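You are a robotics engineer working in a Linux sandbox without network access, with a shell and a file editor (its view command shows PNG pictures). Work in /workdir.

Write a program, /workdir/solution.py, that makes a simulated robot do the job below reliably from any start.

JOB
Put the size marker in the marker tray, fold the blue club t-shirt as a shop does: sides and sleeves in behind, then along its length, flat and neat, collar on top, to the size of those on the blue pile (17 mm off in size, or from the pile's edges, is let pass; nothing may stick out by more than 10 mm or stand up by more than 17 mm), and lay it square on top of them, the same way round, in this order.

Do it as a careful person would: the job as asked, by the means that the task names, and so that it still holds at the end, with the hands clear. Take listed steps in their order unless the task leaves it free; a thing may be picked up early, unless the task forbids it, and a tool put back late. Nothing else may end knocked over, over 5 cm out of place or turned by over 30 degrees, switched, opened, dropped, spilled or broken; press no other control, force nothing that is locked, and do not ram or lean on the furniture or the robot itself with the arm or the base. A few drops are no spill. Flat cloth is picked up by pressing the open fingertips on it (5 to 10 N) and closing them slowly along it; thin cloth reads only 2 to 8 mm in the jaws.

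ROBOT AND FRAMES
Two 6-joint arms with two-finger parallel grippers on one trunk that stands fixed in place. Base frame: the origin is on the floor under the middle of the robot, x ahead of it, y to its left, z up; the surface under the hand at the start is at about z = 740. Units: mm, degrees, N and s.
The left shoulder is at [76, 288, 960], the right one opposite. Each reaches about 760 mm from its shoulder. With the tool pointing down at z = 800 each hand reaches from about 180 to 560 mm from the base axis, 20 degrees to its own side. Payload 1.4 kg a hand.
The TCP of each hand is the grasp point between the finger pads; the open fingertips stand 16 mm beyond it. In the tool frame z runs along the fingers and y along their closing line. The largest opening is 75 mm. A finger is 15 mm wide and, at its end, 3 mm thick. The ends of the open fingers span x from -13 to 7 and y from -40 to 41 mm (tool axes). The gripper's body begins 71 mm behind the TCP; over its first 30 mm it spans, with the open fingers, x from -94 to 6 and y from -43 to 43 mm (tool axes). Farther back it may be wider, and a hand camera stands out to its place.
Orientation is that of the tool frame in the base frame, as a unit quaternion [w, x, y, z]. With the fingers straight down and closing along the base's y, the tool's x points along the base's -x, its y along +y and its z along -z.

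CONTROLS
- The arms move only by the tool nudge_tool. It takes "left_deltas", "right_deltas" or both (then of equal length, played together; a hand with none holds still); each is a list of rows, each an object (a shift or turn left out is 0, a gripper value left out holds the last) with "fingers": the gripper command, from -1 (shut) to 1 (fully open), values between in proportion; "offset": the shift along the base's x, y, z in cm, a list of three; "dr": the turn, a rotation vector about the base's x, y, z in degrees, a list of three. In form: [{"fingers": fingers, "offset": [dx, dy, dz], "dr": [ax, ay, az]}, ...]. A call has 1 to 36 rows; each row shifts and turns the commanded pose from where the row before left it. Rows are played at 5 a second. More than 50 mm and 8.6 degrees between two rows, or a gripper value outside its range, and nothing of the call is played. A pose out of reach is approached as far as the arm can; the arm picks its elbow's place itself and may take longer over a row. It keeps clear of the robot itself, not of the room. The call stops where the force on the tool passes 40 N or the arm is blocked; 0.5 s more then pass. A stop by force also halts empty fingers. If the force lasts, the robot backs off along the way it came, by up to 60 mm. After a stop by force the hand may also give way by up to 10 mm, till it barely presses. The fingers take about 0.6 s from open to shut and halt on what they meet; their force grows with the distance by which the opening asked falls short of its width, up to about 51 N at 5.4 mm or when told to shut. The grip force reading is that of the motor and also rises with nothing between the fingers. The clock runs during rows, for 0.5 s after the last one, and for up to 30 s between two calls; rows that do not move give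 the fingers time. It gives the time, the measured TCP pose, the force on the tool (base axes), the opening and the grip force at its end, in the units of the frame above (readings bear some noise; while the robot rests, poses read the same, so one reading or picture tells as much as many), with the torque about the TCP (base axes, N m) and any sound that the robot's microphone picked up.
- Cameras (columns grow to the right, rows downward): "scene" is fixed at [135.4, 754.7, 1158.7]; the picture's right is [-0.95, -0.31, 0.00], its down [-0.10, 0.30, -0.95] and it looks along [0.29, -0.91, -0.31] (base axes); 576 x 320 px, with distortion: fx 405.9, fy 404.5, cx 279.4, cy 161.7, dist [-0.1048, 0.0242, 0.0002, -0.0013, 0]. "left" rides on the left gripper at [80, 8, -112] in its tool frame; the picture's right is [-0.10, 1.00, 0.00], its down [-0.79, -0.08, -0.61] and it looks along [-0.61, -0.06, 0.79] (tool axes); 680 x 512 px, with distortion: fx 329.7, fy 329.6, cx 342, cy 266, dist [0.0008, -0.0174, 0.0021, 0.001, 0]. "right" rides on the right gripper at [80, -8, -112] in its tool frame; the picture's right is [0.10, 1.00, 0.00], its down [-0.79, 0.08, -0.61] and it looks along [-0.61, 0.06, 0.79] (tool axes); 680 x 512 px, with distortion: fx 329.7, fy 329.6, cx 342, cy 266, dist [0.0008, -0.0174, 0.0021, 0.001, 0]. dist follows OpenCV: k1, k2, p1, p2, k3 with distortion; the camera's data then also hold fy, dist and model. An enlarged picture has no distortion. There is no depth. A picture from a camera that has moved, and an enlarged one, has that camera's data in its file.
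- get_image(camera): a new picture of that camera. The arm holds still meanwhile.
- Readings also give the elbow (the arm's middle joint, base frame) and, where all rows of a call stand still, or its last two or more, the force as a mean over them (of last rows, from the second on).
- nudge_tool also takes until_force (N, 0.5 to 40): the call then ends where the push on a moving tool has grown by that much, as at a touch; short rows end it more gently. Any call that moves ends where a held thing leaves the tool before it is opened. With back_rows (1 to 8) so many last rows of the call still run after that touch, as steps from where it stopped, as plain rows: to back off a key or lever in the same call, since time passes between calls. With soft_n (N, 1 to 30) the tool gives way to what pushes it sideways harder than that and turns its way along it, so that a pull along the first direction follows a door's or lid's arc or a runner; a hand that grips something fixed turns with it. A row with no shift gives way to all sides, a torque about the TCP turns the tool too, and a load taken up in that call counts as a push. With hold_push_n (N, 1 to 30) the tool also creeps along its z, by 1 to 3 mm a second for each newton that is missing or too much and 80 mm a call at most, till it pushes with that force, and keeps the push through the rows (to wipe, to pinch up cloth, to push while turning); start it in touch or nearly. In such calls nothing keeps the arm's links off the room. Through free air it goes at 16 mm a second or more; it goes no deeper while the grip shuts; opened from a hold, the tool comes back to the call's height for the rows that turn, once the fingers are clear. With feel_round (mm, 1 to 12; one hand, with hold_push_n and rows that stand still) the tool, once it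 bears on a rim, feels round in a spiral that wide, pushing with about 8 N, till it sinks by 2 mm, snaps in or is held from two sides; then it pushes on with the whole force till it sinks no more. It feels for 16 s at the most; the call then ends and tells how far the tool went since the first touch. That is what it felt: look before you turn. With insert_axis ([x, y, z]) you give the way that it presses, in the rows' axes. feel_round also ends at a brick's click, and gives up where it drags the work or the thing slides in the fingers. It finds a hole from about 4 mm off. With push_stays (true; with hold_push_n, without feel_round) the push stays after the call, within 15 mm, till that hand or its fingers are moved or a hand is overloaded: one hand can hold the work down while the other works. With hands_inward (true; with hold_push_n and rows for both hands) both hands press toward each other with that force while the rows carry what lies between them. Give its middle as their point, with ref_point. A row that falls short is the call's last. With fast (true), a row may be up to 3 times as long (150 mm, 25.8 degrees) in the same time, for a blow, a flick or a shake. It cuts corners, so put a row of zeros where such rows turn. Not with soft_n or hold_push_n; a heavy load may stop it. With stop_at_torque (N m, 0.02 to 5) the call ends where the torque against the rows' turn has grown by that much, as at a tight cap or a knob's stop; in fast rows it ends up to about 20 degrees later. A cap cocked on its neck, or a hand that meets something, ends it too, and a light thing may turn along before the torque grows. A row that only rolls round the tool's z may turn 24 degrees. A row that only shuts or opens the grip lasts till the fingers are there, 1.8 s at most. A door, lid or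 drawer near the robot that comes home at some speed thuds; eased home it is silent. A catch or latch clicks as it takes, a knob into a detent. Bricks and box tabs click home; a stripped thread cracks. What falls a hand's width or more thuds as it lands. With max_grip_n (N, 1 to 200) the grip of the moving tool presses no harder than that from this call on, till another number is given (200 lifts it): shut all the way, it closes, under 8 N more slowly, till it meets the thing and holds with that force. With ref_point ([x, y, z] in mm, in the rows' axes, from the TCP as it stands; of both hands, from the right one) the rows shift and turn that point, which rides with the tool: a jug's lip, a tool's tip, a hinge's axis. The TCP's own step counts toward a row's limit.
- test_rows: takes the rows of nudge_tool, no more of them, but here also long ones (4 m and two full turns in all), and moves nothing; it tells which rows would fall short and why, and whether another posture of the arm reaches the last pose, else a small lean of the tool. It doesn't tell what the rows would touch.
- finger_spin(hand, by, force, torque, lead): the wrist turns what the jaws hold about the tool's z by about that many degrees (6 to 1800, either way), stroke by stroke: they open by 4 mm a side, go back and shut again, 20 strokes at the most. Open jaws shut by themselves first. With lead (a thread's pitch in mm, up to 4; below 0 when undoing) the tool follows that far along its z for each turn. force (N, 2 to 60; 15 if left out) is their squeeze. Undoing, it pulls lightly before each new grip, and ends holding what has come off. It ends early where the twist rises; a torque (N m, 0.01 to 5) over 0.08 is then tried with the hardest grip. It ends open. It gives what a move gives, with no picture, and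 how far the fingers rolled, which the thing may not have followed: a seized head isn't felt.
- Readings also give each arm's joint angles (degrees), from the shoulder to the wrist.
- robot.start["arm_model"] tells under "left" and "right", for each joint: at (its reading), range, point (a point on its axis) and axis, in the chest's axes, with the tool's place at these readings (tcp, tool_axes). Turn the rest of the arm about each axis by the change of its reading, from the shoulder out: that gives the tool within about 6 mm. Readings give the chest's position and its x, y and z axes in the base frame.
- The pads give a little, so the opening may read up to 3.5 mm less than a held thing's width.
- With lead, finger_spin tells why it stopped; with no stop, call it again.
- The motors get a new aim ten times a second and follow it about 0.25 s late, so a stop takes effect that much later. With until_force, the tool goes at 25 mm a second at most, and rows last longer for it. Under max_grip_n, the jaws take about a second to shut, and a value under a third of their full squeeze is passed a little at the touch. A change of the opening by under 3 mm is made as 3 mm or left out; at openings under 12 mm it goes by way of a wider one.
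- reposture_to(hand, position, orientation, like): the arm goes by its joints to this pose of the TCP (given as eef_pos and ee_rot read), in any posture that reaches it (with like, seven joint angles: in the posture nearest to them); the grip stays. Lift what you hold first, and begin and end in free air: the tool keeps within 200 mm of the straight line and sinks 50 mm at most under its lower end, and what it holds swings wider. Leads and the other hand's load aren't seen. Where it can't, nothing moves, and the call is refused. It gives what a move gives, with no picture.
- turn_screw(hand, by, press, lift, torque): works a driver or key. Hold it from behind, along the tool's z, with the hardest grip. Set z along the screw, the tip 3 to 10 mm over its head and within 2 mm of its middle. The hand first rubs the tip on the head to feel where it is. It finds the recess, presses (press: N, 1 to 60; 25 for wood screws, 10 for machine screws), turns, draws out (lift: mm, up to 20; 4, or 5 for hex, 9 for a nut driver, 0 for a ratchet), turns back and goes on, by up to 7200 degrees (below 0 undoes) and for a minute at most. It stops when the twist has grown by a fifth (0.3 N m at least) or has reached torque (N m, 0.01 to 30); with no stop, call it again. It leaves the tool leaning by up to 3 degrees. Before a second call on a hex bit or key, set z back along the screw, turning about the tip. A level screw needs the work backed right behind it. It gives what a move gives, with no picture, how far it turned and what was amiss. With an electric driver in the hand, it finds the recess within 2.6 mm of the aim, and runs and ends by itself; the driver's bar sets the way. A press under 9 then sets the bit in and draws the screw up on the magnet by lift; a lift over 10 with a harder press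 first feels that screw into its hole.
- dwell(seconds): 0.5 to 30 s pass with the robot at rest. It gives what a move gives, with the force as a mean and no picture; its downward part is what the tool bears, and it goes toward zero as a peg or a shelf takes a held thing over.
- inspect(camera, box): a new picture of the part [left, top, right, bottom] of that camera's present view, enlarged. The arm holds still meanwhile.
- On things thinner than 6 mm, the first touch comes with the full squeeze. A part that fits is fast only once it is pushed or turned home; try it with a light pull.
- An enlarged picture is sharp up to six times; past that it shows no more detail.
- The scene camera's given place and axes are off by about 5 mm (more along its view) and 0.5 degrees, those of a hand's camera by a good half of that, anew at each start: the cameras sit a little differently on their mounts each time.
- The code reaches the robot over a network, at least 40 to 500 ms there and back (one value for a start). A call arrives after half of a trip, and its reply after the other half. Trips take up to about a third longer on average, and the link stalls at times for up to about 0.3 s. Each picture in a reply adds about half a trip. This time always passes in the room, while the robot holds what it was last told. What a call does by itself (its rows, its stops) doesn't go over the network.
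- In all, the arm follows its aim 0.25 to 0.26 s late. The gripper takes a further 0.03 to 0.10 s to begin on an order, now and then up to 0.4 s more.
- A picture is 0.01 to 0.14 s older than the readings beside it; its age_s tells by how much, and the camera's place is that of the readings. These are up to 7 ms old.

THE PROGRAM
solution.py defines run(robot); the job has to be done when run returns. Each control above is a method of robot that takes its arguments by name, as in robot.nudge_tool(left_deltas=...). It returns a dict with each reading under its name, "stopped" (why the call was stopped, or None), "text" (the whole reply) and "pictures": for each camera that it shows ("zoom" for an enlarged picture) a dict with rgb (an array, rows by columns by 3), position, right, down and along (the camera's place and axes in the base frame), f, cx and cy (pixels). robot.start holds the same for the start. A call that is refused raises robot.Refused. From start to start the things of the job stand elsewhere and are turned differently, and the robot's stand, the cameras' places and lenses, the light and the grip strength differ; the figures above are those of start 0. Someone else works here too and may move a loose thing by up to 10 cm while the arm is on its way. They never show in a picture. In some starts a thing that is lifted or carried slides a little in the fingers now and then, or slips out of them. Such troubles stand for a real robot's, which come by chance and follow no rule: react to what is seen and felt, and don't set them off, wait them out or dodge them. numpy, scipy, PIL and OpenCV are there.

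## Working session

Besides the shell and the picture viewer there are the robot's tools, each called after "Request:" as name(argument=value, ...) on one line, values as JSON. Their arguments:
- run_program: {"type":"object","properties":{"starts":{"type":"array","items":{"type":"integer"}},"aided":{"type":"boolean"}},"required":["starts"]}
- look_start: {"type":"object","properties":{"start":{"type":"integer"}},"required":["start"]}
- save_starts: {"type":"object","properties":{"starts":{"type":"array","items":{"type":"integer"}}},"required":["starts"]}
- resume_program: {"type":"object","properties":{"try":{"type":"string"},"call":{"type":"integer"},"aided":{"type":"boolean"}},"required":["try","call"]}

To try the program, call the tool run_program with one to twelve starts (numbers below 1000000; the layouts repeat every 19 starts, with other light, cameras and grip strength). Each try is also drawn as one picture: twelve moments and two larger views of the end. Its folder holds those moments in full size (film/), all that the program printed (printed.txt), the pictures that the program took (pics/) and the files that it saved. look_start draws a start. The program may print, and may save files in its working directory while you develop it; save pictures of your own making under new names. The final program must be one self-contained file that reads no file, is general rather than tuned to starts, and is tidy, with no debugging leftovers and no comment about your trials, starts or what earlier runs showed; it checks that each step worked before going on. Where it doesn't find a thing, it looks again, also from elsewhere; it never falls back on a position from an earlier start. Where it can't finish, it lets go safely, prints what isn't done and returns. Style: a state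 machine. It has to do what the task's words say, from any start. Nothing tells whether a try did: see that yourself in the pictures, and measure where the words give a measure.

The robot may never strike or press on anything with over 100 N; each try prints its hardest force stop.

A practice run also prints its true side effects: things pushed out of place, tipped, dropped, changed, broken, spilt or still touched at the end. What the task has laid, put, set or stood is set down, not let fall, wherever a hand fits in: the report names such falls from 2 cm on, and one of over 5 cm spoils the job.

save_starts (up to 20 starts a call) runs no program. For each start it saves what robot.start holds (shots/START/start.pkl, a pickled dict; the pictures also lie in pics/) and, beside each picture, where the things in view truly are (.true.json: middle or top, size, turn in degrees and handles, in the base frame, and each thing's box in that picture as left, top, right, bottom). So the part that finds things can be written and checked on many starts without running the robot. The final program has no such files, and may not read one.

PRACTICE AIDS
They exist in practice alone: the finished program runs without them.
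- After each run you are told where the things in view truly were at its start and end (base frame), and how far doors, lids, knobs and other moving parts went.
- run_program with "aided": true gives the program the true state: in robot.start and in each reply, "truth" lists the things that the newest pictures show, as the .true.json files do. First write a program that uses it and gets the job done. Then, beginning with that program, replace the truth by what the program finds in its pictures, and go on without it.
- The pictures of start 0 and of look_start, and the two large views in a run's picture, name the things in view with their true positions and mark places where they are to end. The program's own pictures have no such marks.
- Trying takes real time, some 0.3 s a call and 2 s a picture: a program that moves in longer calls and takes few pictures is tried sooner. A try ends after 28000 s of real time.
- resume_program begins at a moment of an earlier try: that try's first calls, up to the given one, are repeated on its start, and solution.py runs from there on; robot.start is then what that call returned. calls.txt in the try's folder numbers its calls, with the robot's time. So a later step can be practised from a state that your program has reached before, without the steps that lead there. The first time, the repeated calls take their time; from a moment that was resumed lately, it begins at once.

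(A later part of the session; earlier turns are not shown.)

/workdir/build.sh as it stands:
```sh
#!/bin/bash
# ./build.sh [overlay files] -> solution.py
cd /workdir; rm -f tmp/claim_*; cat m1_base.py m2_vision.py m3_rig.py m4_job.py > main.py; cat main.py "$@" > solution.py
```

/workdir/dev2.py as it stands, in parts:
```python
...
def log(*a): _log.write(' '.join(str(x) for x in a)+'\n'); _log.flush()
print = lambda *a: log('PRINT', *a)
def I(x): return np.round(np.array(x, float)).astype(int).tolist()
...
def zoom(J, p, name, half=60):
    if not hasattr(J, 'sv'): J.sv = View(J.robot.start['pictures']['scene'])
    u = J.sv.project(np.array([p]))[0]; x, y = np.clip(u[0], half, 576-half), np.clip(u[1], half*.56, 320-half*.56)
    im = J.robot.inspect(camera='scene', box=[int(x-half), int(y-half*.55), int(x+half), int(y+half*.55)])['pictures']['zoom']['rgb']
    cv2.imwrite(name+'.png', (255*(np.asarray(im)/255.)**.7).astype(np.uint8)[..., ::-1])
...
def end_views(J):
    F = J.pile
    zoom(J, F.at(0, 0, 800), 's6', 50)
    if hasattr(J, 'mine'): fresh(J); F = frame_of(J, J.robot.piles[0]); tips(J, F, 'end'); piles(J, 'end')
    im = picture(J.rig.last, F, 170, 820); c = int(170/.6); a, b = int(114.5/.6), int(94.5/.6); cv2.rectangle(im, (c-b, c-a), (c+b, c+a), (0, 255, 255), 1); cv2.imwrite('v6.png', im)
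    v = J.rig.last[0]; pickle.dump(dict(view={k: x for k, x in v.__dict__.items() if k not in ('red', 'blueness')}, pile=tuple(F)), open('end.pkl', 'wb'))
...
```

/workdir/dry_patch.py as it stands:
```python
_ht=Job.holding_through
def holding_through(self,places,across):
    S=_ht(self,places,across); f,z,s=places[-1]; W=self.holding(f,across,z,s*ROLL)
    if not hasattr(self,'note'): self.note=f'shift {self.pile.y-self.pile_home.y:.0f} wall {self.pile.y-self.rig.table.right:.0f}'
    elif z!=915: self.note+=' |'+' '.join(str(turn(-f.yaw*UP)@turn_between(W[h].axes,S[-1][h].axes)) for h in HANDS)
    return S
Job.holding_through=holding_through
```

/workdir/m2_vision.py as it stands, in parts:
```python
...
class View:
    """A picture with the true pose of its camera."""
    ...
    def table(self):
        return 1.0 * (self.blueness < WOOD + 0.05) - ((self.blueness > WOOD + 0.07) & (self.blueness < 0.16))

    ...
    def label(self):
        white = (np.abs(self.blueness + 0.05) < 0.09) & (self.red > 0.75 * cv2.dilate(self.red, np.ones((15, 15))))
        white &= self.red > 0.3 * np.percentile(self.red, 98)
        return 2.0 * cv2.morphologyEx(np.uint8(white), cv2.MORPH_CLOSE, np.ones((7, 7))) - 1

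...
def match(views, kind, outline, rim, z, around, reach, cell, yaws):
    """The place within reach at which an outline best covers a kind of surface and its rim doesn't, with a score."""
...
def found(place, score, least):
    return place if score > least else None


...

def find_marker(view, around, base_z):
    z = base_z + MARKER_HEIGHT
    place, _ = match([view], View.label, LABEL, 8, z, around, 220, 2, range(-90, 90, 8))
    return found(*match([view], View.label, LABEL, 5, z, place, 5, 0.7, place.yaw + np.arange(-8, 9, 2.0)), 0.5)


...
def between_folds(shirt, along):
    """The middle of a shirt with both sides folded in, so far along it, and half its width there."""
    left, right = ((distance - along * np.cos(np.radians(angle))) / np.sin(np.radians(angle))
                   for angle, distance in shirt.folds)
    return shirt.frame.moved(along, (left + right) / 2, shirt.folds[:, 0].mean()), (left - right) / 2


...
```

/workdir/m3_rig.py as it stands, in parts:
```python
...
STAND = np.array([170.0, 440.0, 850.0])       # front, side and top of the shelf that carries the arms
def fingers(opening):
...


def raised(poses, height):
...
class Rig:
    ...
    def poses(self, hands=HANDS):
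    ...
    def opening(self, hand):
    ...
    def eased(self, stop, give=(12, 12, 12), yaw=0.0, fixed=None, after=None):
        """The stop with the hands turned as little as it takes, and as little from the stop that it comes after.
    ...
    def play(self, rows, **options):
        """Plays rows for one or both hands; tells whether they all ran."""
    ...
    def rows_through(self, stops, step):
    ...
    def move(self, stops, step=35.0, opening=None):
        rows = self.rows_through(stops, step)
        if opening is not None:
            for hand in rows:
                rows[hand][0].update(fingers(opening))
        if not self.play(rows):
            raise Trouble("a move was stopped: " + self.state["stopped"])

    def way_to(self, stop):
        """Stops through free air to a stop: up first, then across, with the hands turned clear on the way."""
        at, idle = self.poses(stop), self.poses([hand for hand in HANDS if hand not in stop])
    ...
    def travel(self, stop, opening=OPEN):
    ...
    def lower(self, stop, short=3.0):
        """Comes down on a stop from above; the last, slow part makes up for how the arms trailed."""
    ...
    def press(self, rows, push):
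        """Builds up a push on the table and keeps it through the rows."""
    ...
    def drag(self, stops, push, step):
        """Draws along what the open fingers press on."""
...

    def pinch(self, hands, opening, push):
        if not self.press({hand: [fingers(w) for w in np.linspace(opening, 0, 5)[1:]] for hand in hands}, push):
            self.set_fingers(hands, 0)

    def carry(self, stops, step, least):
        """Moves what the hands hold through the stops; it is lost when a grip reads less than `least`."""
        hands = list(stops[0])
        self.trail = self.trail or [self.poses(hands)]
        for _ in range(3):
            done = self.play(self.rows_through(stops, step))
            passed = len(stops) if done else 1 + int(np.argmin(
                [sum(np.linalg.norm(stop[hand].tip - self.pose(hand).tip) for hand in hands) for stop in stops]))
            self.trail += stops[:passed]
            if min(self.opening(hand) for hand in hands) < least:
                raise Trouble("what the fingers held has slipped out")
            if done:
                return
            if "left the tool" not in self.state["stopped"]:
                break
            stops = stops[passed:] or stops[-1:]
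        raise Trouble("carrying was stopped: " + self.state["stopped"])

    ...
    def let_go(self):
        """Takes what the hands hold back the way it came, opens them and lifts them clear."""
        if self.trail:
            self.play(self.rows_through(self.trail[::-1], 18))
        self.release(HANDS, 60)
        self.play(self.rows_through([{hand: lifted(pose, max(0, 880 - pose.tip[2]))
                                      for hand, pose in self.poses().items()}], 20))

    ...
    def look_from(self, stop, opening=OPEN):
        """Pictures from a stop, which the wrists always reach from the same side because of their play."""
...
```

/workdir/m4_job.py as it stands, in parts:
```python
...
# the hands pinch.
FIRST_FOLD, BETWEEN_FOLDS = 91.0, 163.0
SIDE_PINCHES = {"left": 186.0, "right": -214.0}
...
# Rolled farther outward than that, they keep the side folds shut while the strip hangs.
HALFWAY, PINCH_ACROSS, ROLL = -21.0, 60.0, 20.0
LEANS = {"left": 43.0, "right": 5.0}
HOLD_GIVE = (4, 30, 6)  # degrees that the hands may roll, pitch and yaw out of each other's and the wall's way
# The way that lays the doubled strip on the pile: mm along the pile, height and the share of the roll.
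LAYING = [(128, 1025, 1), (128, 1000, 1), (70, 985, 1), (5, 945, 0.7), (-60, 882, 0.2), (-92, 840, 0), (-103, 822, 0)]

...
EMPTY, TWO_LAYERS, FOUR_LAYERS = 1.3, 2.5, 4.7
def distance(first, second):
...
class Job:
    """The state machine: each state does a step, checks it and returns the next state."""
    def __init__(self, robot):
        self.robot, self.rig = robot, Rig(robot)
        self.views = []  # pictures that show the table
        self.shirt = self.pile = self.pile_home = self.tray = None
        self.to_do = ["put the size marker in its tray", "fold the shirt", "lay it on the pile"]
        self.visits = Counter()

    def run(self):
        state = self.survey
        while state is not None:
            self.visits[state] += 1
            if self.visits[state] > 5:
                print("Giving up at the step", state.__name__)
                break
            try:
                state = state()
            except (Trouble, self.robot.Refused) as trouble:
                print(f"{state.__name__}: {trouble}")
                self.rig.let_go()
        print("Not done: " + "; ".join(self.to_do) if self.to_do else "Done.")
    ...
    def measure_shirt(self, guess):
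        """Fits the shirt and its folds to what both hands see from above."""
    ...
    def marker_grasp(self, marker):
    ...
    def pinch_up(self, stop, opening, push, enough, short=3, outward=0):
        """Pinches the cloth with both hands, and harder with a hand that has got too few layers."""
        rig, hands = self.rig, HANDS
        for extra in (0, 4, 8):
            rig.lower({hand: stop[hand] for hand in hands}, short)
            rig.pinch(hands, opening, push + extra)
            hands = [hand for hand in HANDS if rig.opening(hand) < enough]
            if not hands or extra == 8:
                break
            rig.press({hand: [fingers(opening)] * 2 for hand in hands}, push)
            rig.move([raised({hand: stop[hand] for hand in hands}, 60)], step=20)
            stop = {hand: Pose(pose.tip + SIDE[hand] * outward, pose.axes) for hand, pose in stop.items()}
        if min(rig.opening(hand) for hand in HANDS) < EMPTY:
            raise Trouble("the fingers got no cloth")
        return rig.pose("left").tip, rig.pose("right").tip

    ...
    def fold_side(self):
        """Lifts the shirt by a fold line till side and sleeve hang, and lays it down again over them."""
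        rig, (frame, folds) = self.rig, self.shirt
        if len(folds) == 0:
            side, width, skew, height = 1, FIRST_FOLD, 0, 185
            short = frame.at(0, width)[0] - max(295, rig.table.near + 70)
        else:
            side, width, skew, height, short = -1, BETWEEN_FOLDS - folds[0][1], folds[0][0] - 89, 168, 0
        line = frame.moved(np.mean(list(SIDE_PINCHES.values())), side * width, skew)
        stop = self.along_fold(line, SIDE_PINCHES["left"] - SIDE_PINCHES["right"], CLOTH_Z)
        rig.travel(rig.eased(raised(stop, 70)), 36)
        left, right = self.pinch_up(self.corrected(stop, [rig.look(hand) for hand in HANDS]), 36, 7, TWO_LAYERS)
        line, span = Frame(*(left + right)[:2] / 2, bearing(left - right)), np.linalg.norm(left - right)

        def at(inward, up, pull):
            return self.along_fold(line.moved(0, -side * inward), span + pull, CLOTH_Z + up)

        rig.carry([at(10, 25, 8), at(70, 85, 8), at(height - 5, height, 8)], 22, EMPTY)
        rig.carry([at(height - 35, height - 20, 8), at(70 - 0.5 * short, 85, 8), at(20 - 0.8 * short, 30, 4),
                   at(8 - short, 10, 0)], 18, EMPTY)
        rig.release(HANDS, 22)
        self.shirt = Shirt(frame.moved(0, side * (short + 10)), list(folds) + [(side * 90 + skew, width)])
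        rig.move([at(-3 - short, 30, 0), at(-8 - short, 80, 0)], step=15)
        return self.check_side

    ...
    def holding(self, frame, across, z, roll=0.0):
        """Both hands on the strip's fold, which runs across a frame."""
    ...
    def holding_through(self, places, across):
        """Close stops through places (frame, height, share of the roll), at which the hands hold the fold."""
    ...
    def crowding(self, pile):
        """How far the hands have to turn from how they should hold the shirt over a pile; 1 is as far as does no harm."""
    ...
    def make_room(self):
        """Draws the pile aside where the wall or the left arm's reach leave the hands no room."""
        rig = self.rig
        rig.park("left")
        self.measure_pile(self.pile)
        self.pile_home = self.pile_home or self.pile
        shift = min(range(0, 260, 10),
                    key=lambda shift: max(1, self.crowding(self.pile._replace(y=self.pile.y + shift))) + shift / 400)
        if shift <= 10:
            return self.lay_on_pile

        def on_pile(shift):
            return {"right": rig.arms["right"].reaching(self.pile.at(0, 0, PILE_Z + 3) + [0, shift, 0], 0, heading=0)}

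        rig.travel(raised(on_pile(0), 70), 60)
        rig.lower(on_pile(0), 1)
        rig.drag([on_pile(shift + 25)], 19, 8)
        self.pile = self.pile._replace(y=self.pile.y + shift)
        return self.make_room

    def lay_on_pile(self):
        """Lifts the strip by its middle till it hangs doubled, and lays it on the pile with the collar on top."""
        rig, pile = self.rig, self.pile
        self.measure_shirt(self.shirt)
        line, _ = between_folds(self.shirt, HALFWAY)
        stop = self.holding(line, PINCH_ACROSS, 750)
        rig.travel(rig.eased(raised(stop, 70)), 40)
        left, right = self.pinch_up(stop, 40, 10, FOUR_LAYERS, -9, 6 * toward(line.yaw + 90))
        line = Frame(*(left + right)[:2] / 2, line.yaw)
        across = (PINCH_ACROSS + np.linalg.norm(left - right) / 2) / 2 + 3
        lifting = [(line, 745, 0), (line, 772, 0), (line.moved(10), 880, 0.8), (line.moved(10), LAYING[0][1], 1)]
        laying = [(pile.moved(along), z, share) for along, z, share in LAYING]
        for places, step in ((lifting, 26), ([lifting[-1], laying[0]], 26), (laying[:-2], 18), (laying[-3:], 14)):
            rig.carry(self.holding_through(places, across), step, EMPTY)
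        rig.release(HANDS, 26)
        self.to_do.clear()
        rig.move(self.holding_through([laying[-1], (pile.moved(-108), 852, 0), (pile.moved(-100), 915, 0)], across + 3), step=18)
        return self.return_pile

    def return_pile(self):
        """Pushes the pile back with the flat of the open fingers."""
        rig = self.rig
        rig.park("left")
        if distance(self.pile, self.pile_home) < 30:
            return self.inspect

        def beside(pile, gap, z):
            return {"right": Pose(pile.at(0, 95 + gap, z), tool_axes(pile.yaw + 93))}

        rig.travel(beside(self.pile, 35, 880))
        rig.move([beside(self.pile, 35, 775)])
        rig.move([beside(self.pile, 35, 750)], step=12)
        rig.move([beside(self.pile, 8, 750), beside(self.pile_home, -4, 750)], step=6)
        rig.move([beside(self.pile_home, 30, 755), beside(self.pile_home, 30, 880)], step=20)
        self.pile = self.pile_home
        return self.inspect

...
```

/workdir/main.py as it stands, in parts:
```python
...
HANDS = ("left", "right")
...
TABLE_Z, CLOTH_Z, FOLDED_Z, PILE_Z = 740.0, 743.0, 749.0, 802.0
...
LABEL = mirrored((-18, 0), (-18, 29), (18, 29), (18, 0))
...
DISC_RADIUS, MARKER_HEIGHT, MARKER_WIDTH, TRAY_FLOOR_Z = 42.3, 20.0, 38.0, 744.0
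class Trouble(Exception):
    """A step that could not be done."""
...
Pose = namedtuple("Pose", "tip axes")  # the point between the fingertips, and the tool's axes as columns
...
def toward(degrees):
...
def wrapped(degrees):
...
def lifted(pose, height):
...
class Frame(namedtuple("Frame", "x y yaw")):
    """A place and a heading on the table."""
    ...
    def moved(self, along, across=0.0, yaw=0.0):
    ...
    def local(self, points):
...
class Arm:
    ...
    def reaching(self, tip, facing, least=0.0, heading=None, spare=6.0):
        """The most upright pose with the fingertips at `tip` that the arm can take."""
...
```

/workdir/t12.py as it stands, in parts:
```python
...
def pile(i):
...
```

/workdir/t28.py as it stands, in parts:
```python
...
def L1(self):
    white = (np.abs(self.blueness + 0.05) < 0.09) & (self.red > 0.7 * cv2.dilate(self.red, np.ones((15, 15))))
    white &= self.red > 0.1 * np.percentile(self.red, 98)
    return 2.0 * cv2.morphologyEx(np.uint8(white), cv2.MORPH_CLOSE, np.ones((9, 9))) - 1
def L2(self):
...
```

```bash
cd /workdir && python3 - <<'EOF'
import re
def sub(f, a, b):
    t = open(f).read(); assert t.count(a) == 1, (f, a, t.count(a)); open(f, 'w').write(t.replace(a, b))
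sub('m2_vision.py', "(self.red > 0.75 * cv2.dilate(self.red, np.ones((15, 15))))\n        white &= self.red > 0.3 * np.percentile(self.red, 98)\n        return 2.0 * cv2.morphologyEx(np.uint8(white), cv2.MORPH_CLOSE, np.ones((7, 7))) - 1",
 "(self.red > 0.7 * cv2.dilate(self.red, np.ones((15, 15))))\n        white &= self.red > 0.1 * np.percentile(self.red, 98)\n        return 2.0 * cv2.morphologyEx(np.uint8(white), cv2.MORPH_CLOSE, np.ones((9, 9))) - 1")
sub('m2_vision.py', """def find_marker(view, around, base_z):
    z = base_z + MARKER_HEIGHT
    place, _ = match([view], View.label, LABEL, 8, z, around, 220, 2, range(-90, 90, 8))
    return found(*match([view], View.label, LABEL, 5, z, place, 5, 0.7, place.yaw + np.arange(-8, 9, 2.0)), 0.5)""",
"""def find_marker(view, around, base_z, reach=220):
    z = base_z + MARKER_HEIGHT
    place, _ = match([view], View.label, LABEL, 8, z, around, reach, 2, range(-90, 90, 8))
    return found(*match([view], View.label, LABEL, 5, z, place, 5, 0.7, place.yaw + np.arange(-8, 9, 2.0)), 0.55)""")
sub('m4_job.py', """        for _ in range(3):
            grasp = self.marker_grasp(marker)
            seen = self.find_marker(rig.look_from(rig.eased(raised(grasp, 55)), 64)[0], marker)
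            if seen is None:
                raise Trouble("the size marker is no longer where it was")
            marker, shift = seen, distance(seen, marker)
            if shift < 12:
                break
        grasp = self.marker_grasp(marker)
""", """        view = rig.look_from(rig.eased(raised(self.marker_grasp(marker), 55)), 64)[0]
        seen = find_marker(view, marker, marker.base_z, reach=14)
        if seen is None or abs(wrapped(2 * (seen.yaw - marker.yaw))) > 36:
            raise Trouble("the size marker is no longer where it was")
        grasp = self.marker_grasp(marker._replace(x=seen.x, y=seen.y))
""")
sub('m4_job.py', "FIRST_FOLD, BETWEEN_FOLDS = 91.0, 163.0", "FIRST_FOLD, BETWEEN_FOLDS = 93.0, 163.0")
sub('m4_job.py', """            side, width, skew, height = 1, FIRST_FOLD, 0, 185
""", """            side, width, height = 1, FIRST_FOLD, 185
""")
sub('m4_job.py', "side, width, skew, height, short = -1, BETWEEN_FOLDS - folds[0][1], folds[0][0] - 89, 168, 0", "side, width, height, short = -1, np.clip(BETWEEN_FOLDS - folds[0][1], 73, 79), 168, 0")
sub('m4_job.py', "side * width, skew)", "side * width)")
sub('m4_job.py', "[(side * 90 + skew, width)]", "[(side * 90, width)]")
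sub('m3_rig.py', """            raise Trouble("a move was stopped: " + self.state["stopped"])
""", """            raise Trouble("a move was stopped: " + self.state["stopped"])
        if max(np.linalg.norm(pose.tip - self.pose(hand).tip) for hand, pose in stops[-1].items()) > 30:
            raise Trouble("a hand didn't get where it should")
""")
sub('m3_rig.py', """        self.play(self.rows_through([{hand: lifted(pose, max(0, 880 - pose.tip[2]))
                                      for hand, pose in self.poses().items()}], 20))""",
"""        for hand, (tip, axes) in self.poses().items():
            if tip[2] < 875:
                self.play(self.rows_through([{hand: Pose(np.array([max(tip[0], 310), tip[1], 880]), axes)}], 20))""")
sub('m3_rig.py', """    def pinch(self, hands, opening, push):
        if not self.press({hand: [fingers(w) for w in np.linspace(opening, 0, 5)[1:]] for hand in hands}, push):""",
"""    def pinch(self, hands, opening, push, step=10):
        openings = np.linspace(opening, 0, round(opening / step) + 1)[1:]
        if not self.press({hand: [fingers(each) for each in openings] for hand in hands}, push):""")
sub('m4_job.py', "rig.pinch(hands, opening, push + extra)", "rig.pinch(hands, opening, push + extra, PINCH_STEP if outward is not 0 else 10)".replace("outward is not 0", "np.any(outward)"))
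sub('m4_job.py', "for extra in (0, 4, 8):", "for extra in (0, 2, 4):")
sub('m4_job.py', "extra == 8", "extra == 4")
sub('m4_job.py', """        rig.travel(rig.eased(raised(stop, 70)), 40)
        left, right = self.pinch_up(stop, 40, 10, FOUR_LAYERS, -9, 6 * toward(line.yaw + 90))""",
"""        rig.travel(rig.eased(raised(stop, 70)), PINCH_OPENING)
        left, right = self.pinch_up(stop, PINCH_OPENING, PINCH_PUSH, FOUR_LAYERS, -7, 3 * toward(line.yaw + 90))""")
sub('m4_job.py', "HALFWAY, PINCH_ACROSS, ROLL = -21.0, 60.0, 20.0", "HALFWAY, PINCH_ACROSS, ROLL = -21.0, 60.0, 20.0\nPINCH_OPENING, PINCH_PUSH, PINCH_STEP = 56, 8, 7")
sub('m4_job.py', "(-60, 882, 0.2), (-92, 840, 0), (-103, 822, 0)]", "(-55, 882, 0.2), (-85, 840, 0), (-96, 822, 0)]")
sub('m4_job.py', """        rig.move(self.holding_through([laying[-1], (pile.moved(-108), 852, 0), (pile.moved(-100), 915, 0)], across + 3), step=18)
        return self.return_pile
""", """        leaving = [laying[-1], (pile.moved(-101), 852, 0), (pile.moved(-95), 915, 0)]
        rig.play(rig.rows_through(self.holding_through(leaving, across + 3), 18))
        return self.return_pile
""")
sub('m4_job.py', """        shift = min(range(0, 260, 10),
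                    key=lambda shift: max(1, self.crowding(self.pile._replace(y=self.pile.y + shift))) + shift / 400)
        if shift <= 10:
            return self.lay_on_pile

        def on_pile(shift):
            return {"right": rig.arms["right"].reaching(self.pile.at(0, 0, PILE_Z + 3) + [0, shift, 0], 0, heading=0)}

        rig.travel(raised(on_pile(0), 70), 60)
        rig.lower(on_pile(0), 1)
        rig.drag([on_pile(shift + 25)], 19, 8)
        self.pile = self.pile._replace(y=self.pile.y + shift)
        return self.make_room
""", """        pile = self.pile
        x = pile.x + max(0, STAND[0] + 40 - min(pile.at(LAYING[-1][0], side * PINCH_ACROSS)[0] for side in (1, -1)))
        y = min(pile.y + np.arange(0, 260, 10), key=lambda y: max(1, self.crowding(Frame(x, y, pile.yaw))) + y / 400)
        shift = np.array([x - pile.x, y - pile.y, 0])
        if np.linalg.norm(shift) < 11:
            return self.lay_on_pile

        def on_pile(shift):
            return {"right": rig.arms["right"].reaching(pile.at(0, 0, PILE_Z + 3) + shift, 0, heading=0)}

        rig.travel(raised(on_pile(0), 70), 60)
        rig.lower(on_pile(0), 1)
        rig.drag([on_pile(shift * (1 + 20 / np.linalg.norm(shift)))], 19, 8)
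        self.pile = Frame(x, y, pile.yaw)
        return self.make_room
""")
sub('m4_job.py', """        if distance(self.pile, self.pile_home) < 30:
            return self.inspect
""", """        if distance(self.pile, self.pile_home) < 35:
            return self.inspect
        self.pile_home = self.pile._replace(y=self.pile_home.y)
""")
sub('dev2.py', """    zoom(J, F.at(0, 0, 800), 's6', 50)""", """    J.rig.travel({'left': J.rig.arms['left'].reaching(np.array([480, min(300, J.rig.table.left-120), 900.]), 0)}); zoom(J, F.at(0, 0, 800), 's6', 50)""")
EOF
cat > v2.py <<'EOF'
VARIANTS = [dict(TRIAL=k//2) if k % 2 else dict(PINCH_OPENING=(56, 66)[k//2 % 2]) for k in range(12)]
TRIAL = None
CELLS = [(w, p, s) for s in (12, 5) for p in (6, 10) for w in (40, 54, 68)]
_make_room = Job.make_room
def make_room(self):
    if TRIAL is None: return _make_room(self)
    rig = self.rig; self.measure_shirt(self.shirt)
    for i, s in enumerate((-21, -100, -175, -60, -140, -21, -100, -175)):
        w, p, st = CELLS[(5*i+2*TRIAL+(i > 5)*1) % 12]
        line, half = between_folds(self.shirt, s); stop = self.holding(line, 60, 750)
        rig.move([rig.eased(raised(stop, 50))], opening=w) if i else rig.travel(rig.eased(raised(stop, 70)), w)
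        rig.lower(stop, -7 if p > 7 else -5); rig.pinch(HANDS, w, p, st)
        log('TRY', s, w, p, st, *[rig.opening(h) for h in HANDS], *[I(line.local(rig.pose(h).tip))[1] for h in HANDS], *[round(rig.state[h+'_ft_force'][2]) for h in HANDS], round(half))
        rig.press({h: [fingers(w)]*2 for h in HANDS}, p); rig.move([raised(stop, 50)], step=20)
    return None
Job.make_room = make_room
EOF
./build.sh dev2.py v2.py && timeout 550 python3 dry.py 5,8 2>&1 | tail -30
```

```text
Traceback (most recent call last):
  File "/workdir/dry.py", line 42, in <module>
    F = Fake(i); t = time.time(); p0 = F.pile; J = Job(F); J.run()
                                                           ~~~~~^^
  File "<string>", line 833, in run
  File "/workdir/dry.py", line 32, in g
    def g(self): self.robot.tag = name; r = f(self); F.pile = self.pile or F.pile; return r
                                            ~^^^^^^
  File "<string>", line 939, in move_marker
TypeError: <lambda>() got an unexpected keyword argument 'reach'
```

```bash
cd /workdir && grep -n "find_marker" dry.py dry_patch.py | cut -c1-220; sed -i -E 's/find_marker = lambda ([a-z_, ]*):/find_marker = lambda \1, reach=0:/' dry.py dry_patch.py; timeout 550 python3 dry.py 5,8 2>&1 | tail -30
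```

```text
dry.py:38:find_marker = lambda v, a, z: (F.tray if F.tag == 'check_marker' else F.marker)
Done.
== 5 calls 89 rows 916 cpu 6 room 2 shift 50 wall 203 |[0. 0. 0.] [ -9. -11.  -1.] |[-4. -0.  0.] [1. 5. 0.] |[-1. 10. -2.] [1. 1. 0.] inspect[ 15.   0. 335.  81.  71. 154.]
Done.
== 8 calls 90 rows 956 cpu 8 room 2 shift 190 wall 331 |[ -1. -38.   3.] [ -0. -18.  -1.] |[-5. -9. -1.] [ 4. 20. -3.] |[-1. -1. -0.] [ 1. 19. -2.] lay_on_pile[  6.  -1.  31.  34. 117.  27.] return_pile[ 11.  -1.  42.  74. 127.  77.]
```

Request:
run_program(starts=[96,97,99,100,102,103,108,109,110,111,112,113], aided=true)

```text
start 96: the program ran to its end; ended at 410 s after 174 calls; force stops 2, the hardest at 40 N; side effects: none; picture: runs/034_start96/film.png
truly, at the start (base frame, mm): size marker middle [302.0, -280.0, 812.0], turned -77.0 degrees; tray top [555.0, -275.0, 744.0], turned -90.0 degrees; blue club t-shirt middle [430.0, 162.0, 742.0], its own corners (two of the hem, then the upper outer ends) [[184.0, 307.0, 742.0], [215.0, -25.0, 742.0], [568.0, -78.0, 743.0], [521.0, 424.0, 743.0]], the middle of its top edge [632.0, 181.0, 742.0], 100% lying open; folded club t-shirt middle [347.0, -270.0, 792.0], turned -76.0 degrees; folded club t-shirt middle [352.0, -261.0, 771.0], turned -75.0 degrees; folded club t-shirt middle [348.0, -266.0, 750.0], turned -78.0 degrees; marker tray middle [555.0, -275.0, 748.0], turned -90.0 degrees
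truly, at the end (base frame, mm): size marker middle [553.0, -273.0, 754.0], turned -1.0 degrees; tray top [555.0, -275.0, 744.0], turned -90.0 degrees; blue club t-shirt middle [495.0, 21.0, 748.0], its own corners (two of the hem, then the upper outer ends) [[295.0, 55.0, 741.0], [285.0, 0.0, 744.0], [603.0, 58.0, 745.0], [583.0, -27.0, 741.0]], the middle of its top edge [679.0, 7.0, 742.0], 43% lying open; folded club t-shirt middle [352.0, -260.0, 771.0], turned -75.0 degrees; folded club t-shirt middle [347.0, -270.0, 792.0], turned -77.0 degrees; folded club t-shirt middle [348.0, -266.0, 750.0], turned -78.0 degrees; marker tray middle [555.0, -275.0, 748.0], turned -90.0 degrees

start 97: the program ran to its end; ended at 322 s after 168 calls; force stops 0; side effects: none; picture: runs/034_start97/film.png
truly, at the start (base frame, mm): size marker middle [253.0, -257.0, 812.0], turned -92.0 degrees; tray top [505.0, -275.0, 744.0], turned -90.0 degrees; blue club t-shirt middle [412.0, 132.0, 742.0], its own corners (two of the hem, then the upper outer ends) [[180.0, 298.0, 742.0], [181.0, -35.0, 742.0], [528.0, -120.0, 743.0], [526.0, 385.0, 743.0]], the middle of its top edge [615.0, 133.0, 742.0], 100% lying open; folded club t-shirt middle [299.0, -260.0, 792.0], turned -92.0 degrees; folded club t-shirt middle [304.0, -256.0, 771.0], turned -91.0 degrees; folded club t-shirt middle [298.0, -264.0, 750.0], turned -94.0 degrees; marker tray middle [505.0, -275.0, 748.0], turned -90.0 degrees
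truly, at the end (base frame, mm): size marker middle [510.0, -274.0, 754.0], turned -179.0 degrees; tray top [505.0, -275.0, 744.0], turned -90.0 degrees; blue club t-shirt middle [299.0, -238.0, 815.0], its own corners (two of the hem, then the upper outer ends) [[385.0, -170.0, 808.0], [375.0, -278.0, 806.0], [370.0, -228.0, 808.0], [366.0, -243.0, 807.0]], the middle of its top edge [414.0, -253.0, 804.0], 32% lying open; folded club t-shirt middle [310.0, -243.0, 792.0], turned -95.0 degrees; folded club t-shirt middle [312.0, -244.0, 771.0], turned -93.0 degrees; folded club t-shirt middle [305.0, -253.0, 750.0], turned -95.0 degrees; marker tray middle [505.0, -275.0, 748.0], turned -90.0 degrees

start 99: the program ran to its end; ended at 372 s after 161 calls; force stops 0; side effects: none; picture: runs/034_start99/film.png
truly, at the start (base frame, mm): size marker middle [328.0, -300.0, 812.0], turned -87.0 degrees; tray top [605.0, -375.0, 744.0], turned -90.0 degrees; blue club t-shirt middle [513.0, 96.0, 742.0], its own corners (two of the hem, then the upper outer ends) [[259.0, 225.0, 742.0], [309.0, -104.0, 742.0], [665.0, -136.0, 743.0], [588.0, 363.0, 743.0]], the middle of its top edge [714.0, 126.0, 742.0], 100% lying open; folded club t-shirt middle [373.0, -299.0, 792.0], turned -87.0 degrees; folded club t-shirt middle [381.0, -291.0, 771.0], turned -86.0 degrees; folded club t-shirt middle [376.0, -300.0, 750.0], turned -89.0 degrees; marker tray middle [605.0, -375.0, 748.0], turned -90.0 degrees
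truly, at the end (base frame, mm): size marker middle [612.0, -376.0, 754.0], turned 1.0 degrees; tray top [605.0, -375.0, 744.0], turned -90.0 degrees; blue club t-shirt middle [354.0, -297.0, 817.0], its own corners (two of the hem, then the upper outer ends) [[441.0, -272.0, 808.0], [424.0, -308.0, 817.0], [417.0, -228.0, 818.0], [413.0, -283.0, 811.0]], the middle of its top edge [469.0, -296.0, 804.0], 27% lying open; folded club t-shirt middle [374.0, -299.0, 792.0], turned -87.0 degrees; folded club t-shirt middle [381.0, -291.0, 771.0], turned -86.0 degrees; folded club t-shirt middle [376.0, -300.0, 750.0], turned -89.0 degrees

start 100: the program ran to its end; ended at 408 s after 176 calls; force stops 1, the hardest at 40 N; side effects: none; picture: runs/034_start100/film.png
truly, at the start (base frame, mm): size marker middle [255.0, -299.0, 812.0], turned -87.0 degrees; tray top [505.0, -275.0, 744.0], turned -90.0 degrees; blue club t-shirt middle [429.0, 168.0, 742.0], its own corners (two of the hem, then the upper outer ends) [[202.0, 340.0, 742.0], [194.0, 7.0, 742.0], [538.0, -87.0, 743.0], [550.0, 417.0, 743.0]], the middle of its top edge [632.0, 163.0, 742.0], 100% lying open; folded club t-shirt middle [300.0, -297.0, 792.0], turned -87.0 degrees; folded club t-shirt middle [307.0, -289.0, 771.0], turned -86.0 degrees; folded club t-shirt middle [302.0, -297.0, 750.0], turned -88.0 degrees; marker tray middle [505.0, -275.0, 748.0], turned -90.0 degrees
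truly, at the end (base frame, mm): size marker middle [508.0, -276.0, 754.0], turned -3.0 degrees; tray top [505.0, -275.0, 744.0], turned -90.0 degrees; blue club t-shirt middle [292.0, -315.0, 816.0], its own corners (two of the hem, then the upper outer ends) [[372.0, -221.0, 804.0], [357.0, -338.0, 809.0], [347.0, -317.0, 807.0], [354.0, -210.0, 803.0]], the middle of its top edge [416.0, -344.0, 804.0], 31% lying open; folded club t-shirt middle [314.0, -309.0, 792.0], turned -87.0 degrees; folded club t-shirt middle [320.0, -302.0, 771.0], turned -86.0 degrees; folded club t-shirt middle [315.0, -301.0, 750.0], turned -88.0 degrees; marker tray middle [505.0, -275.0, 748.0], turned -90.0 degrees

start 102: the program ran to its end; ended at 383 s after 173 calls; force stops 0; side effects: none; picture: runs/034_start102/film.png
truly, at the start (base frame, mm): size marker middle [295.0, -206.0, 812.0], turned -95.0 degrees; tray top [555.0, -325.0, 744.0], turned -90.0 degrees; blue club t-shirt middle [477.0, 132.0, 742.0], its own corners (two of the hem, then the upper outer ends) [[234.0, 281.0, 742.0], [259.0, -51.0, 742.0], [610.0, -111.0, 743.0], [573.0, 393.0, 743.0]], the middle of its top edge [679.0, 148.0, 742.0], 100% lying open; folded club t-shirt middle [340.0, -211.0, 792.0], turned -95.0 degrees; folded club t-shirt middle [346.0, -209.0, 771.0], turned -94.0 degrees; folded club t-shirt middle [340.0, -217.0, 750.0], turned -96.0 degrees; marker tray middle [555.0, -325.0, 748.0], turned -90.0 degrees
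truly, at the end (base frame, mm): size marker middle [557.0, -327.0, 754.0], turned -178.0 degrees; tray top [555.0, -325.0, 744.0], turned -90.0 degrees; blue club t-shirt middle [473.0, 27.0, 748.0], its own corners (two of the hem, then the upper outer ends) [[281.0, 69.0, 742.0], [261.0, 10.0, 742.0], [582.0, 92.0, 745.0], [565.0, -22.0, 741.0]], the middle of its top edge [653.0, 16.0, 742.0], 44% lying open; folded club t-shirt middle [347.0, -209.0, 771.0], turned -94.0 degrees; folded club t-shirt middle [342.0, -211.0, 792.0], turned -95.0 degrees; folded club t-shirt middle [340.0, -217.0, 750.0], turned -96.0 degrees; marker tray middle [555.0, -325.0, 748.0], turned -90.0 degrees

start 103: the program ran to its end; ended at 376 s after 181 calls; force stops 0; side effects: none; picture: runs/034_start103/film.png
truly, at the start (base frame, mm): size marker middle [279.0, -558.0, 812.0], turned -90.0 degrees; tray top [555.0, -525.0, 744.0], turned -90.0 degrees; blue club t-shirt middle [437.0, -112.0, 742.0], its own corners (two of the hem, then the upper outer ends) [[184.0, 19.0, 742.0], [232.0, -310.0, 742.0], [587.0, -345.0, 743.0], [514.0, 154.0, 743.0]], the middle of its top edge [638.0, -83.0, 742.0], 100% lying open; folded club t-shirt middle [324.0, -559.0, 792.0], turned -90.0 degrees; folded club t-shirt middle [332.0, -554.0, 771.0], turned -89.0 degrees; folded club t-shirt middle [324.0, -562.0, 750.0], turned -92.0 degrees; marker tray middle [555.0, -525.0, 748.0], turned -90.0 degrees
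truly, at the end (base frame, mm): size marker middle [554.0, -527.0, 754.0], turned 0.0 degrees; tray top [555.0, -525.0, 744.0], turned -90.0 degrees; blue club t-shirt middle [502.0, -98.0, 748.0], its own corners (two of the hem, then the upper outer ends) [[291.0, -60.0, 742.0], [291.0, -134.0, 742.0], [606.0, -37.0, 745.0], [602.0, -150.0, 741.0]], the middle of its top edge [687.0, -93.0, 742.0], 45% lying open; folded club t-shirt middle [324.0, -559.0, 792.0], turned -90.0 degrees; folded club t-shirt middle [332.0, -554.0, 771.0], turned -89.0 degrees; folded club t-shirt middle [324.0, -562.0, 750.0], turned -92.0 degrees

start 108: the program ran to its end; ended at 449 s after 186 calls; force stops 0; side effects: none; picture: runs/034_start108/film.png
truly, at the start (base frame, mm): size marker middle [251.0, -256.0, 812.0], turned -90.0 degrees; tray top [505.0, -325.0, 744.0], turned -90.0 degrees; blue club t-shirt middle [451.0, 65.0, 742.0], its own corners (two of the hem, then the upper outer ends) [[208.0, 215.0, 742.0], [232.0, -117.0, 742.0], [583.0, -178.0, 743.0], [548.0, 325.0, 743.0]], the middle of its top edge [653.0, 80.0, 742.0], 100% lying open; folded club t-shirt middle [296.0, -257.0, 792.0], turned -90.0 degrees; folded club t-shirt middle [304.0, -251.0, 771.0], turned -89.0 degrees; folded club t-shirt middle [296.0, -260.0, 750.0], turned -91.0 degrees; marker tray middle [505.0, -325.0, 748.0], turned -90.0 degrees
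truly, at the end (base frame, mm): size marker middle [504.0, -326.0, 754.0], turned 0.0 degrees; tray top [505.0, -325.0, 744.0], turned -90.0 degrees; blue club t-shirt middle [485.0, 17.0, 749.0], its own corners (two of the hem, then the upper outer ends) [[303.0, 47.0, 742.0], [281.0, -29.0, 742.0], [592.0, 76.0, 745.0], [574.0, -36.0, 741.0]], the middle of its top edge [667.0, 18.0, 742.0], 45% lying open; folded club t-shirt middle [304.0, -251.0, 771.0], turned -89.0 degrees; folded club t-shirt middle [296.0, -257.0, 792.0], turned -90.0 degrees; folded club t-shirt middle [296.0, -260.0, 750.0], turned -91.0 degrees; marker tray middle [505.0, -325.0, 748.0], turned -90.0 degrees

start 109: the program ran to its end; ended at 239 s after 143 calls; force stops 0; side effects: none; picture: runs/034_start109/film.png
truly, at the start (base frame, mm): size marker middle [348.0, -388.0, 812.0], turned -96.0 degrees; tray top [605.0, -375.0, 744.0], turned -90.0 degrees; blue club t-shirt middle [530.0, 53.0, 742.0], its own corners (two of the hem, then the upper outer ends) [[273.0, 177.0, 742.0], [331.0, -151.0, 742.0], [686.0, -176.0, 743.0], [600.0, 321.0, 743.0]], the middle of its top edge [730.0, 88.0, 742.0], 100% lying open; folded club t-shirt middle [393.0, -393.0, 792.0], turned -96.0 degrees; folded club t-shirt middle [399.0, -393.0, 771.0], turned -95.0 degrees; folded club t-shirt middle [393.0, -400.0, 750.0], turned -97.0 degrees; marker tray middle [605.0, -375.0, 748.0], turned -90.0 degrees
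truly, at the end (base frame, mm): size marker middle [609.0, -378.0, 754.0], turned 0.0 degrees; tray top [605.0, -375.0, 744.0], turned -90.0 degrees; blue club t-shirt middle [530.0, 53.0, 742.0], its own corners (two of the hem, then the upper outer ends) [[273.0, 177.0, 742.0], [331.0, -151.0, 742.0], [686.0, -176.0, 743.0], [600.0, 321.0, 743.0]], the middle of its top edge [730.0, 88.0, 742.0], 100% lying open; folded club t-shirt middle [394.0, -394.0, 792.0], turned -96.0 degrees; marker tray middle [605.0, -375.0, 748.0], turned -90.0 degrees; folded club t-shirt middle [400.0, -393.0, 771.0], turned -95.0 degrees; folded club t-shirt middle [393.0, -400.0, 750.0], turned -97.0 degrees

start 110: the program ran to its end; ended at 394 s after 168 calls; force stops 0; side effects: none; picture: runs/034_start110/film.png
truly, at the start (base frame, mm): size marker middle [282.0, -316.0, 812.0], turned -88.0 degrees; tray top [555.0, -325.0, 744.0], turned -90.0 degrees; blue club t-shirt middle [506.0, 99.0, 742.0], its own corners (two of the hem, then the upper outer ends) [[246.0, 216.0, 742.0], [313.0, -110.0, 742.0], [669.0, -125.0, 743.0], [568.0, 369.0, 743.0]], the middle of its top edge [705.0, 140.0, 742.0], 100% lying open; folded club t-shirt middle [327.0, -315.0, 792.0], turned -88.0 degrees; folded club t-shirt middle [335.0, -307.0, 771.0], turned -86.0 degrees; folded club t-shirt middle [329.0, -316.0, 750.0], turned -89.0 degrees; marker tray middle [555.0, -325.0, 748.0], turned -90.0 degrees
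truly, at the end (base frame, mm): size marker middle [555.0, -323.0, 754.0], turned 1.0 degrees; tray top [555.0, -325.0, 744.0], turned -90.0 degrees; blue club t-shirt middle [487.0, 13.0, 749.0], its own corners (two of the hem, then the upper outer ends) [[296.0, 24.0, 742.0], [280.0, -20.0, 742.0], [592.0, 71.0, 745.0], [576.0, -34.0, 742.0]], the middle of its top edge [666.0, 7.0, 742.0], 43% lying open; folded club t-shirt middle [335.0, -307.0, 771.0], turned -86.0 degrees; folded club t-shirt middle [327.0, -315.0, 792.0], turned -88.0 degrees; folded club t-shirt middle [329.0, -316.0, 750.0], turned -89.0 degrees; marker tray middle [555.0, -325.0, 748.0], turned -90.0 degrees

start 111: the program ran to its end; ended at 243 s after 128 calls; force stops 0; side effects: cs marker was dropped, not set down; picture: runs/034_start111/film.png
truly, at the start (base frame, mm): size marker middle [274.0, -232.0, 812.0], turned -90.0 degrees; tray top [555.0, -275.0, 744.0], turned -90.0 degrees; blue club t-shirt middle [478.0, 165.0, 742.0], its own corners (two of the hem, then the upper outer ends) [[245.0, 329.0, 742.0], [248.0, -4.0, 742.0], [595.0, -86.0, 743.0], [590.0, 418.0, 743.0]], the middle of its top edge [681.0, 167.0, 742.0], 100% lying open; folded club t-shirt middle [319.0, -234.0, 792.0], turned -90.0 degrees; folded club t-shirt middle [327.0, -228.0, 771.0], turned -89.0 degrees; folded club t-shirt middle [319.0, -237.0, 750.0], turned -92.0 degrees; marker tray middle [555.0, -275.0, 748.0], turned -90.0 degrees
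truly, at the end (base frame, mm): size marker middle [489.0, -273.0, 770.0], turned 180.0 degrees; tray top [555.0, -275.0, 744.0], turned -90.0 degrees; blue club t-shirt middle [478.0, 165.0, 742.0], its own corners (two of the hem, then the upper outer ends) [[245.0, 329.0, 742.0], [248.0, -4.0, 742.0], [595.0, -86.0, 743.0], [590.0, 418.0, 743.0]], the middle of its top edge [681.0, 167.0, 742.0], 100% lying open; folded club t-shirt middle [325.0, -233.0, 792.0], turned -91.0 degrees; folded club t-shirt middle [330.0, -228.0, 771.0], turned -89.0 degrees; marker tray middle [555.0, -275.0, 748.0], turned -90.0 degrees; folded club t-shirt middle [322.0, -236.0, 750.0], turned -92.0 degrees

start 112: the program ran to its end; ended at 280 s after 148 calls; force stops 0; side effects: none; picture: runs/034_start112/film.png
truly, at the start (base frame, mm): size marker middle [289.0, -290.0, 812.0], turned -82.0 degrees; tray top [555.0, -325.0, 744.0], turned -90.0 degrees; blue club t-shirt middle [470.0, 109.0, 742.0], its own corners (two of the hem, then the upper outer ends) [[211.0, 228.0, 742.0], [274.0, -98.0, 742.0], [631.0, -117.0, 743.0], [534.0, 378.0, 743.0]], the middle of its top edge [669.0, 148.0, 742.0], 100% lying open; folded club t-shirt middle [334.0, -285.0, 792.0], turned -82.0 degrees; folded club t-shirt middle [340.0, -274.0, 771.0], turned -81.0 degrees; folded club t-shirt middle [336.0, -282.0, 750.0], turned -84.0 degrees; marker tray middle [555.0, -325.0, 748.0], turned -90.0 degrees
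truly, at the end (base frame, mm): size marker middle [564.0, -326.0, 754.0], turned 1.0 degrees; tray top [555.0, -325.0, 744.0], turned -90.0 degrees; blue club t-shirt middle [315.0, -288.0, 817.0], its own corners (two of the hem, then the upper outer ends) [[401.0, -248.0, 812.0], [379.0, -300.0, 811.0], [372.0, -222.0, 822.0], [376.0, -278.0, 810.0]], the middle of its top edge [437.0, -282.0, 804.0], 28% lying open; folded club t-shirt middle [334.0, -285.0, 792.0], turned -82.0 degrees; folded club t-shirt middle [340.0, -274.0, 771.0], turned -81.0 degrees; folded club t-shirt middle [336.0, -282.0, 750.0], turned -84.0 degrees; marker tray middle [555.0, -325.0, 748.0], turned -90.0 degrees

start 113: the program ran to its end; ended at 286 s after 149 calls; force stops 0; side effects: none; picture: runs/034_start113/film.png
truly, at the start (base frame, mm): size marker middle [301.0, -294.0, 812.0], turned -78.0 degrees; tray top [555.0, -325.0, 744.0], turned -90.0 degrees; blue club t-shirt middle [471.0, 100.0, 742.0], its own corners (two of the hem, then the upper outer ends) [[226.0, 246.0, 742.0], [255.0, -86.0, 742.0], [608.0, -141.0, 743.0], [563.0, 362.0, 743.0]], the middle of its top edge [673.0, 118.0, 742.0], 100% lying open; folded club t-shirt middle [346.0, -286.0, 792.0], turned -78.0 degrees; folded club t-shirt middle [351.0, -275.0, 771.0], turned -77.0 degrees; folded club t-shirt middle [348.0, -282.0, 750.0], turned -80.0 degrees; marker tray middle [555.0, -325.0, 748.0], turned -90.0 degrees
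truly, at the end (base frame, mm): size marker middle [556.0, -326.0, 754.0], turned 1.0 degrees; tray top [555.0, -325.0, 744.0], turned -90.0 degrees; blue club t-shirt middle [327.0, -289.0, 819.0], its own corners (two of the hem, then the upper outer ends) [[387.0, -236.0, 807.0], [393.0, -295.0, 811.0], [381.0, -227.0, 818.0], [383.0, -271.0, 804.0]], the middle of its top edge [449.0, -279.0, 804.0], 27% lying open; folded club t-shirt middle [348.0, -285.0, 792.0], turned -78.0 degrees; folded club t-shirt middle [352.0, -275.0, 771.0], turned -77.0 degrees; folded club t-shirt middle [349.0, -282.0, 750.0], turned -80.0 degrees; marker tray middle [555.0, -325.0, 748.0], turned -90.0 degrees
```

```bash
cd /workdir; python3 sm.py 034 | cut -c1-220; grep -h "^TRY" runs/034_*/log.txt > tmp/try.txt; python3 - <<'EOF'
import numpy as np
T=np.array([l.split()[1:] for l in open('/workdir/tmp/try.txt')],float)
for w in (40,54,68):
  for p in (6,10):
    for st in (12,5):
        K=T[(T[:,1]==w)&(T[:,2]==p)&(T[:,3]==st)]
        print(w,p,st,'s',K[:,0].astype(int),'L',K[:,4],'R',K[:,5],'Fz',K[:,8].astype(int),K[:,9].astype(int))
EOF
```

```text
97 PINCH_=56 side 3.2 3.2 3.2 3.6 strip 87/94/-94/90 t[39 -10 40 -61]  764.0 mid 63>[-12 50] w6.8 -57>[-23 -56] w6.6 x0 
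      own [68 79 68 -29 58 20 56 5] neck [104 -1] top 841.0 mid 815.0 corners [74 125 -104 89 -105 -93 91 -108]  home [12 21]
      ## PRINT make_room: a hand didn't get where it should
      ## PRINT make_room: a hand didn't get where it should
111 PINCH_=56 side  x0
      ##  ! heard: thud
      ## PRINT move_marker: what the fingers held has slipped out
      ## PRINT move_marker: the size marker isn't in sight
      ## PRINT move_marker: the size marker isn't in sight
      ## PRINT move_marker: the size marker isn't in sight
112 PINCH_=56 side 3.1 3.4 3.1 3.4 strip 90/92/-90/78 t[25 -14 58 -50]  762.0 mid 67>[-15 55] w7.5 -53>[-17 -51] w7.5 x0 
      own [71 27 42 -21 46 57 43 1] neck [102 -11] top 839.0 mid 817.0 corners [93 -100 94 88 -113 89 -113 -83]  home [-2 -3]
99 PINCH_=66 side 3.2 3.2 3.0 3.2 strip 89/92/-94/70 t[37 22 43 -65]  763.0 mid 72>[-12 58] w7.5 -48>[-21 -47] w7.8 x2 
      own [68 23 49 -12 47 69 40 14] neck [95 -2] top 838.0 mid 817.0 corners [93 -91 83 96 -122 79 -121 -78]  home [-2 1]
100 PINCH_=66 side 3.2 3.2 4.0 8.6 strip 87/122/-88/69 t[117 -21 -44 13]  766.0 mid 87>[-17 75] w7.2 -33>[-20 -33] w7.6 x0 
      own [63 85 41 -31 33 -10 45 97] neck [100 -40] top 850.0 mid 816.0 corners [87 -117 56 105 -109 103 -107 -88]  home [12 -12]
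      ## PRINT fold_side: carrying was stopped: stopped in row 5 (right hand): the force on the tool passed its limit at 40 N (the readings are from after the 
      ## PRINT make_room: a hand didn't get where it should
      ## 89 [fold_side/carry] t=189.3 rt=51 STOP stopped in row 5 (right hand): the force on the tool passed its limit 
113 PINCH_=66 side 3.2 3.2 2.9 3.2 strip 90/89/-91/79 t[24 -25 57 -67]  761.0 mid 65>[-14 51] w6.4 -55>[-19 -54] w6.7 x0 
      own [48 40 42 -19 44 50 37 6] neck [100 -15] top 843.0 mid 819.0 corners [96 -92 97 84 -113 79 -117 -82]  home [0 -3]
109 TRIAL=0 side  x0
      ## PRINT check_marker: the tray isn't in sight
      ## PRINT check_marker: the tray isn't in sight
      ## PRINT check_marker: the tray isn't in sight
      ## PRINT check_marker: the tray isn't in sight
      ## PRINT check_marker: the tray isn't in sight
102 TRIAL=1 side 2.9 3.2 3.4 3.4 strip 91/100/-90/82 t[32 -10 68 -46]  765.0 x8
      ## PRINT Not done: fold the shirt; lay it on the pile
103 TRIAL=2 side 3.0 3.5 3.5 3.5 strip 90/93/-90/82 t[33 -28 57 -55]  765.0 x6
      ## PRINT make_room: a hand didn't get where it should
      ## PRINT make_room: the shirt doesn't lie as it should
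      ## PRINT make_room: the shirt doesn't lie as it should
      ## PRINT make_room: the shirt doesn't lie as it should
      ## PRINT make_room: the shirt doesn't lie as it should
108 TRIAL=3 side 3.5 3.4 2.9 3.5 strip 90/93/-89/91 t[25 -37 55 -57]  767.0 x8
      ## PRINT move_marker: the size marker is no longer where it was
      ## PRINT Not done: fold the shirt; lay it on the pile
110 TRIAL=4 side 3.4 3.4 3.0 3.0 strip 91/94/-91/84 t[24 -21 55 -51]  766.0 x8
      ## PRINT Not done: fold the shirt; lay it on the pile
96 TRIAL=5 side 2.9 3.2 2.9 3.2 strip 90/97/-90/76 t[26 -7 40 -42]  762.0 x8
      ## PRINT Not done: fold the shirt; lay it on the pile
40 6 12 s [-175 -140] L [3.5 3. ] R [6.2 6.9] Fz [10  8] [8 7]
40 6 5 s [ -21 -175 -175 -140] L [6.6 0.  4.6 0. ] R [6.8 5.2 7.2 6.4] Fz [ 7 -3  4 13] [8 8 8 7]
40 10 12 s [ -21 -100 -100] L [2.9 0.  4.5] R [6.7 4.2 7. ] Fz [12 11 11] [11 12 11]
40 10 5 s [-100 -100  -60  -21] L [5.6 5.8 7.  1.1] R [7.  6.2 4.6 7.2] Fz [12  2 11 11] [12  4 11 11]
54 6 12 s [-100 -100  -60] L [1.  6.8 3.2] R [6.5 6.5 6.1] Fz [8 8 9] [9 7 6]
54 6 5 s [-100  -60  -21] L [6.2 3.2 7.6] R [7.4 7.4 6.7] Fz [7 7 7] [7 8 8]
54 10 12 s [ -21 -175 -140] L [5.3 6.4 6.1] R [6.  6.2 6.1] Fz [13 12 11] [10 12 11]
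54 10 5 s [-140  -21 -175] L [5.1 7.  1.9] R [7.  7.  3.5] Fz [14 12  0] [11 13  2]
68 6 12 s [ -21 -175 -175 -140] L [6.7 4.8 4.4 7.9] R [6.6 6.1 6.7 6.4] Fz [10 12  8  0] [7 8 7 4]
68 6 5 s [ -21 -175 -175] L [7.2 4.2 6.7] R [7.2 6.8 5.8] Fz [ 7 11  1] [6 7 4]
68 10 12 s [ -60  -21 -100] L [6.1 4.4 4.5] R [6.6 9.  7. ] Fz [12 13 13] [11 12 11]
68 10 5 s [-100  -60  -21] L [7.3 7.2 6.7] R [6.8 6.1 7. ] Fz [11  4  4] [12  5  5]
```

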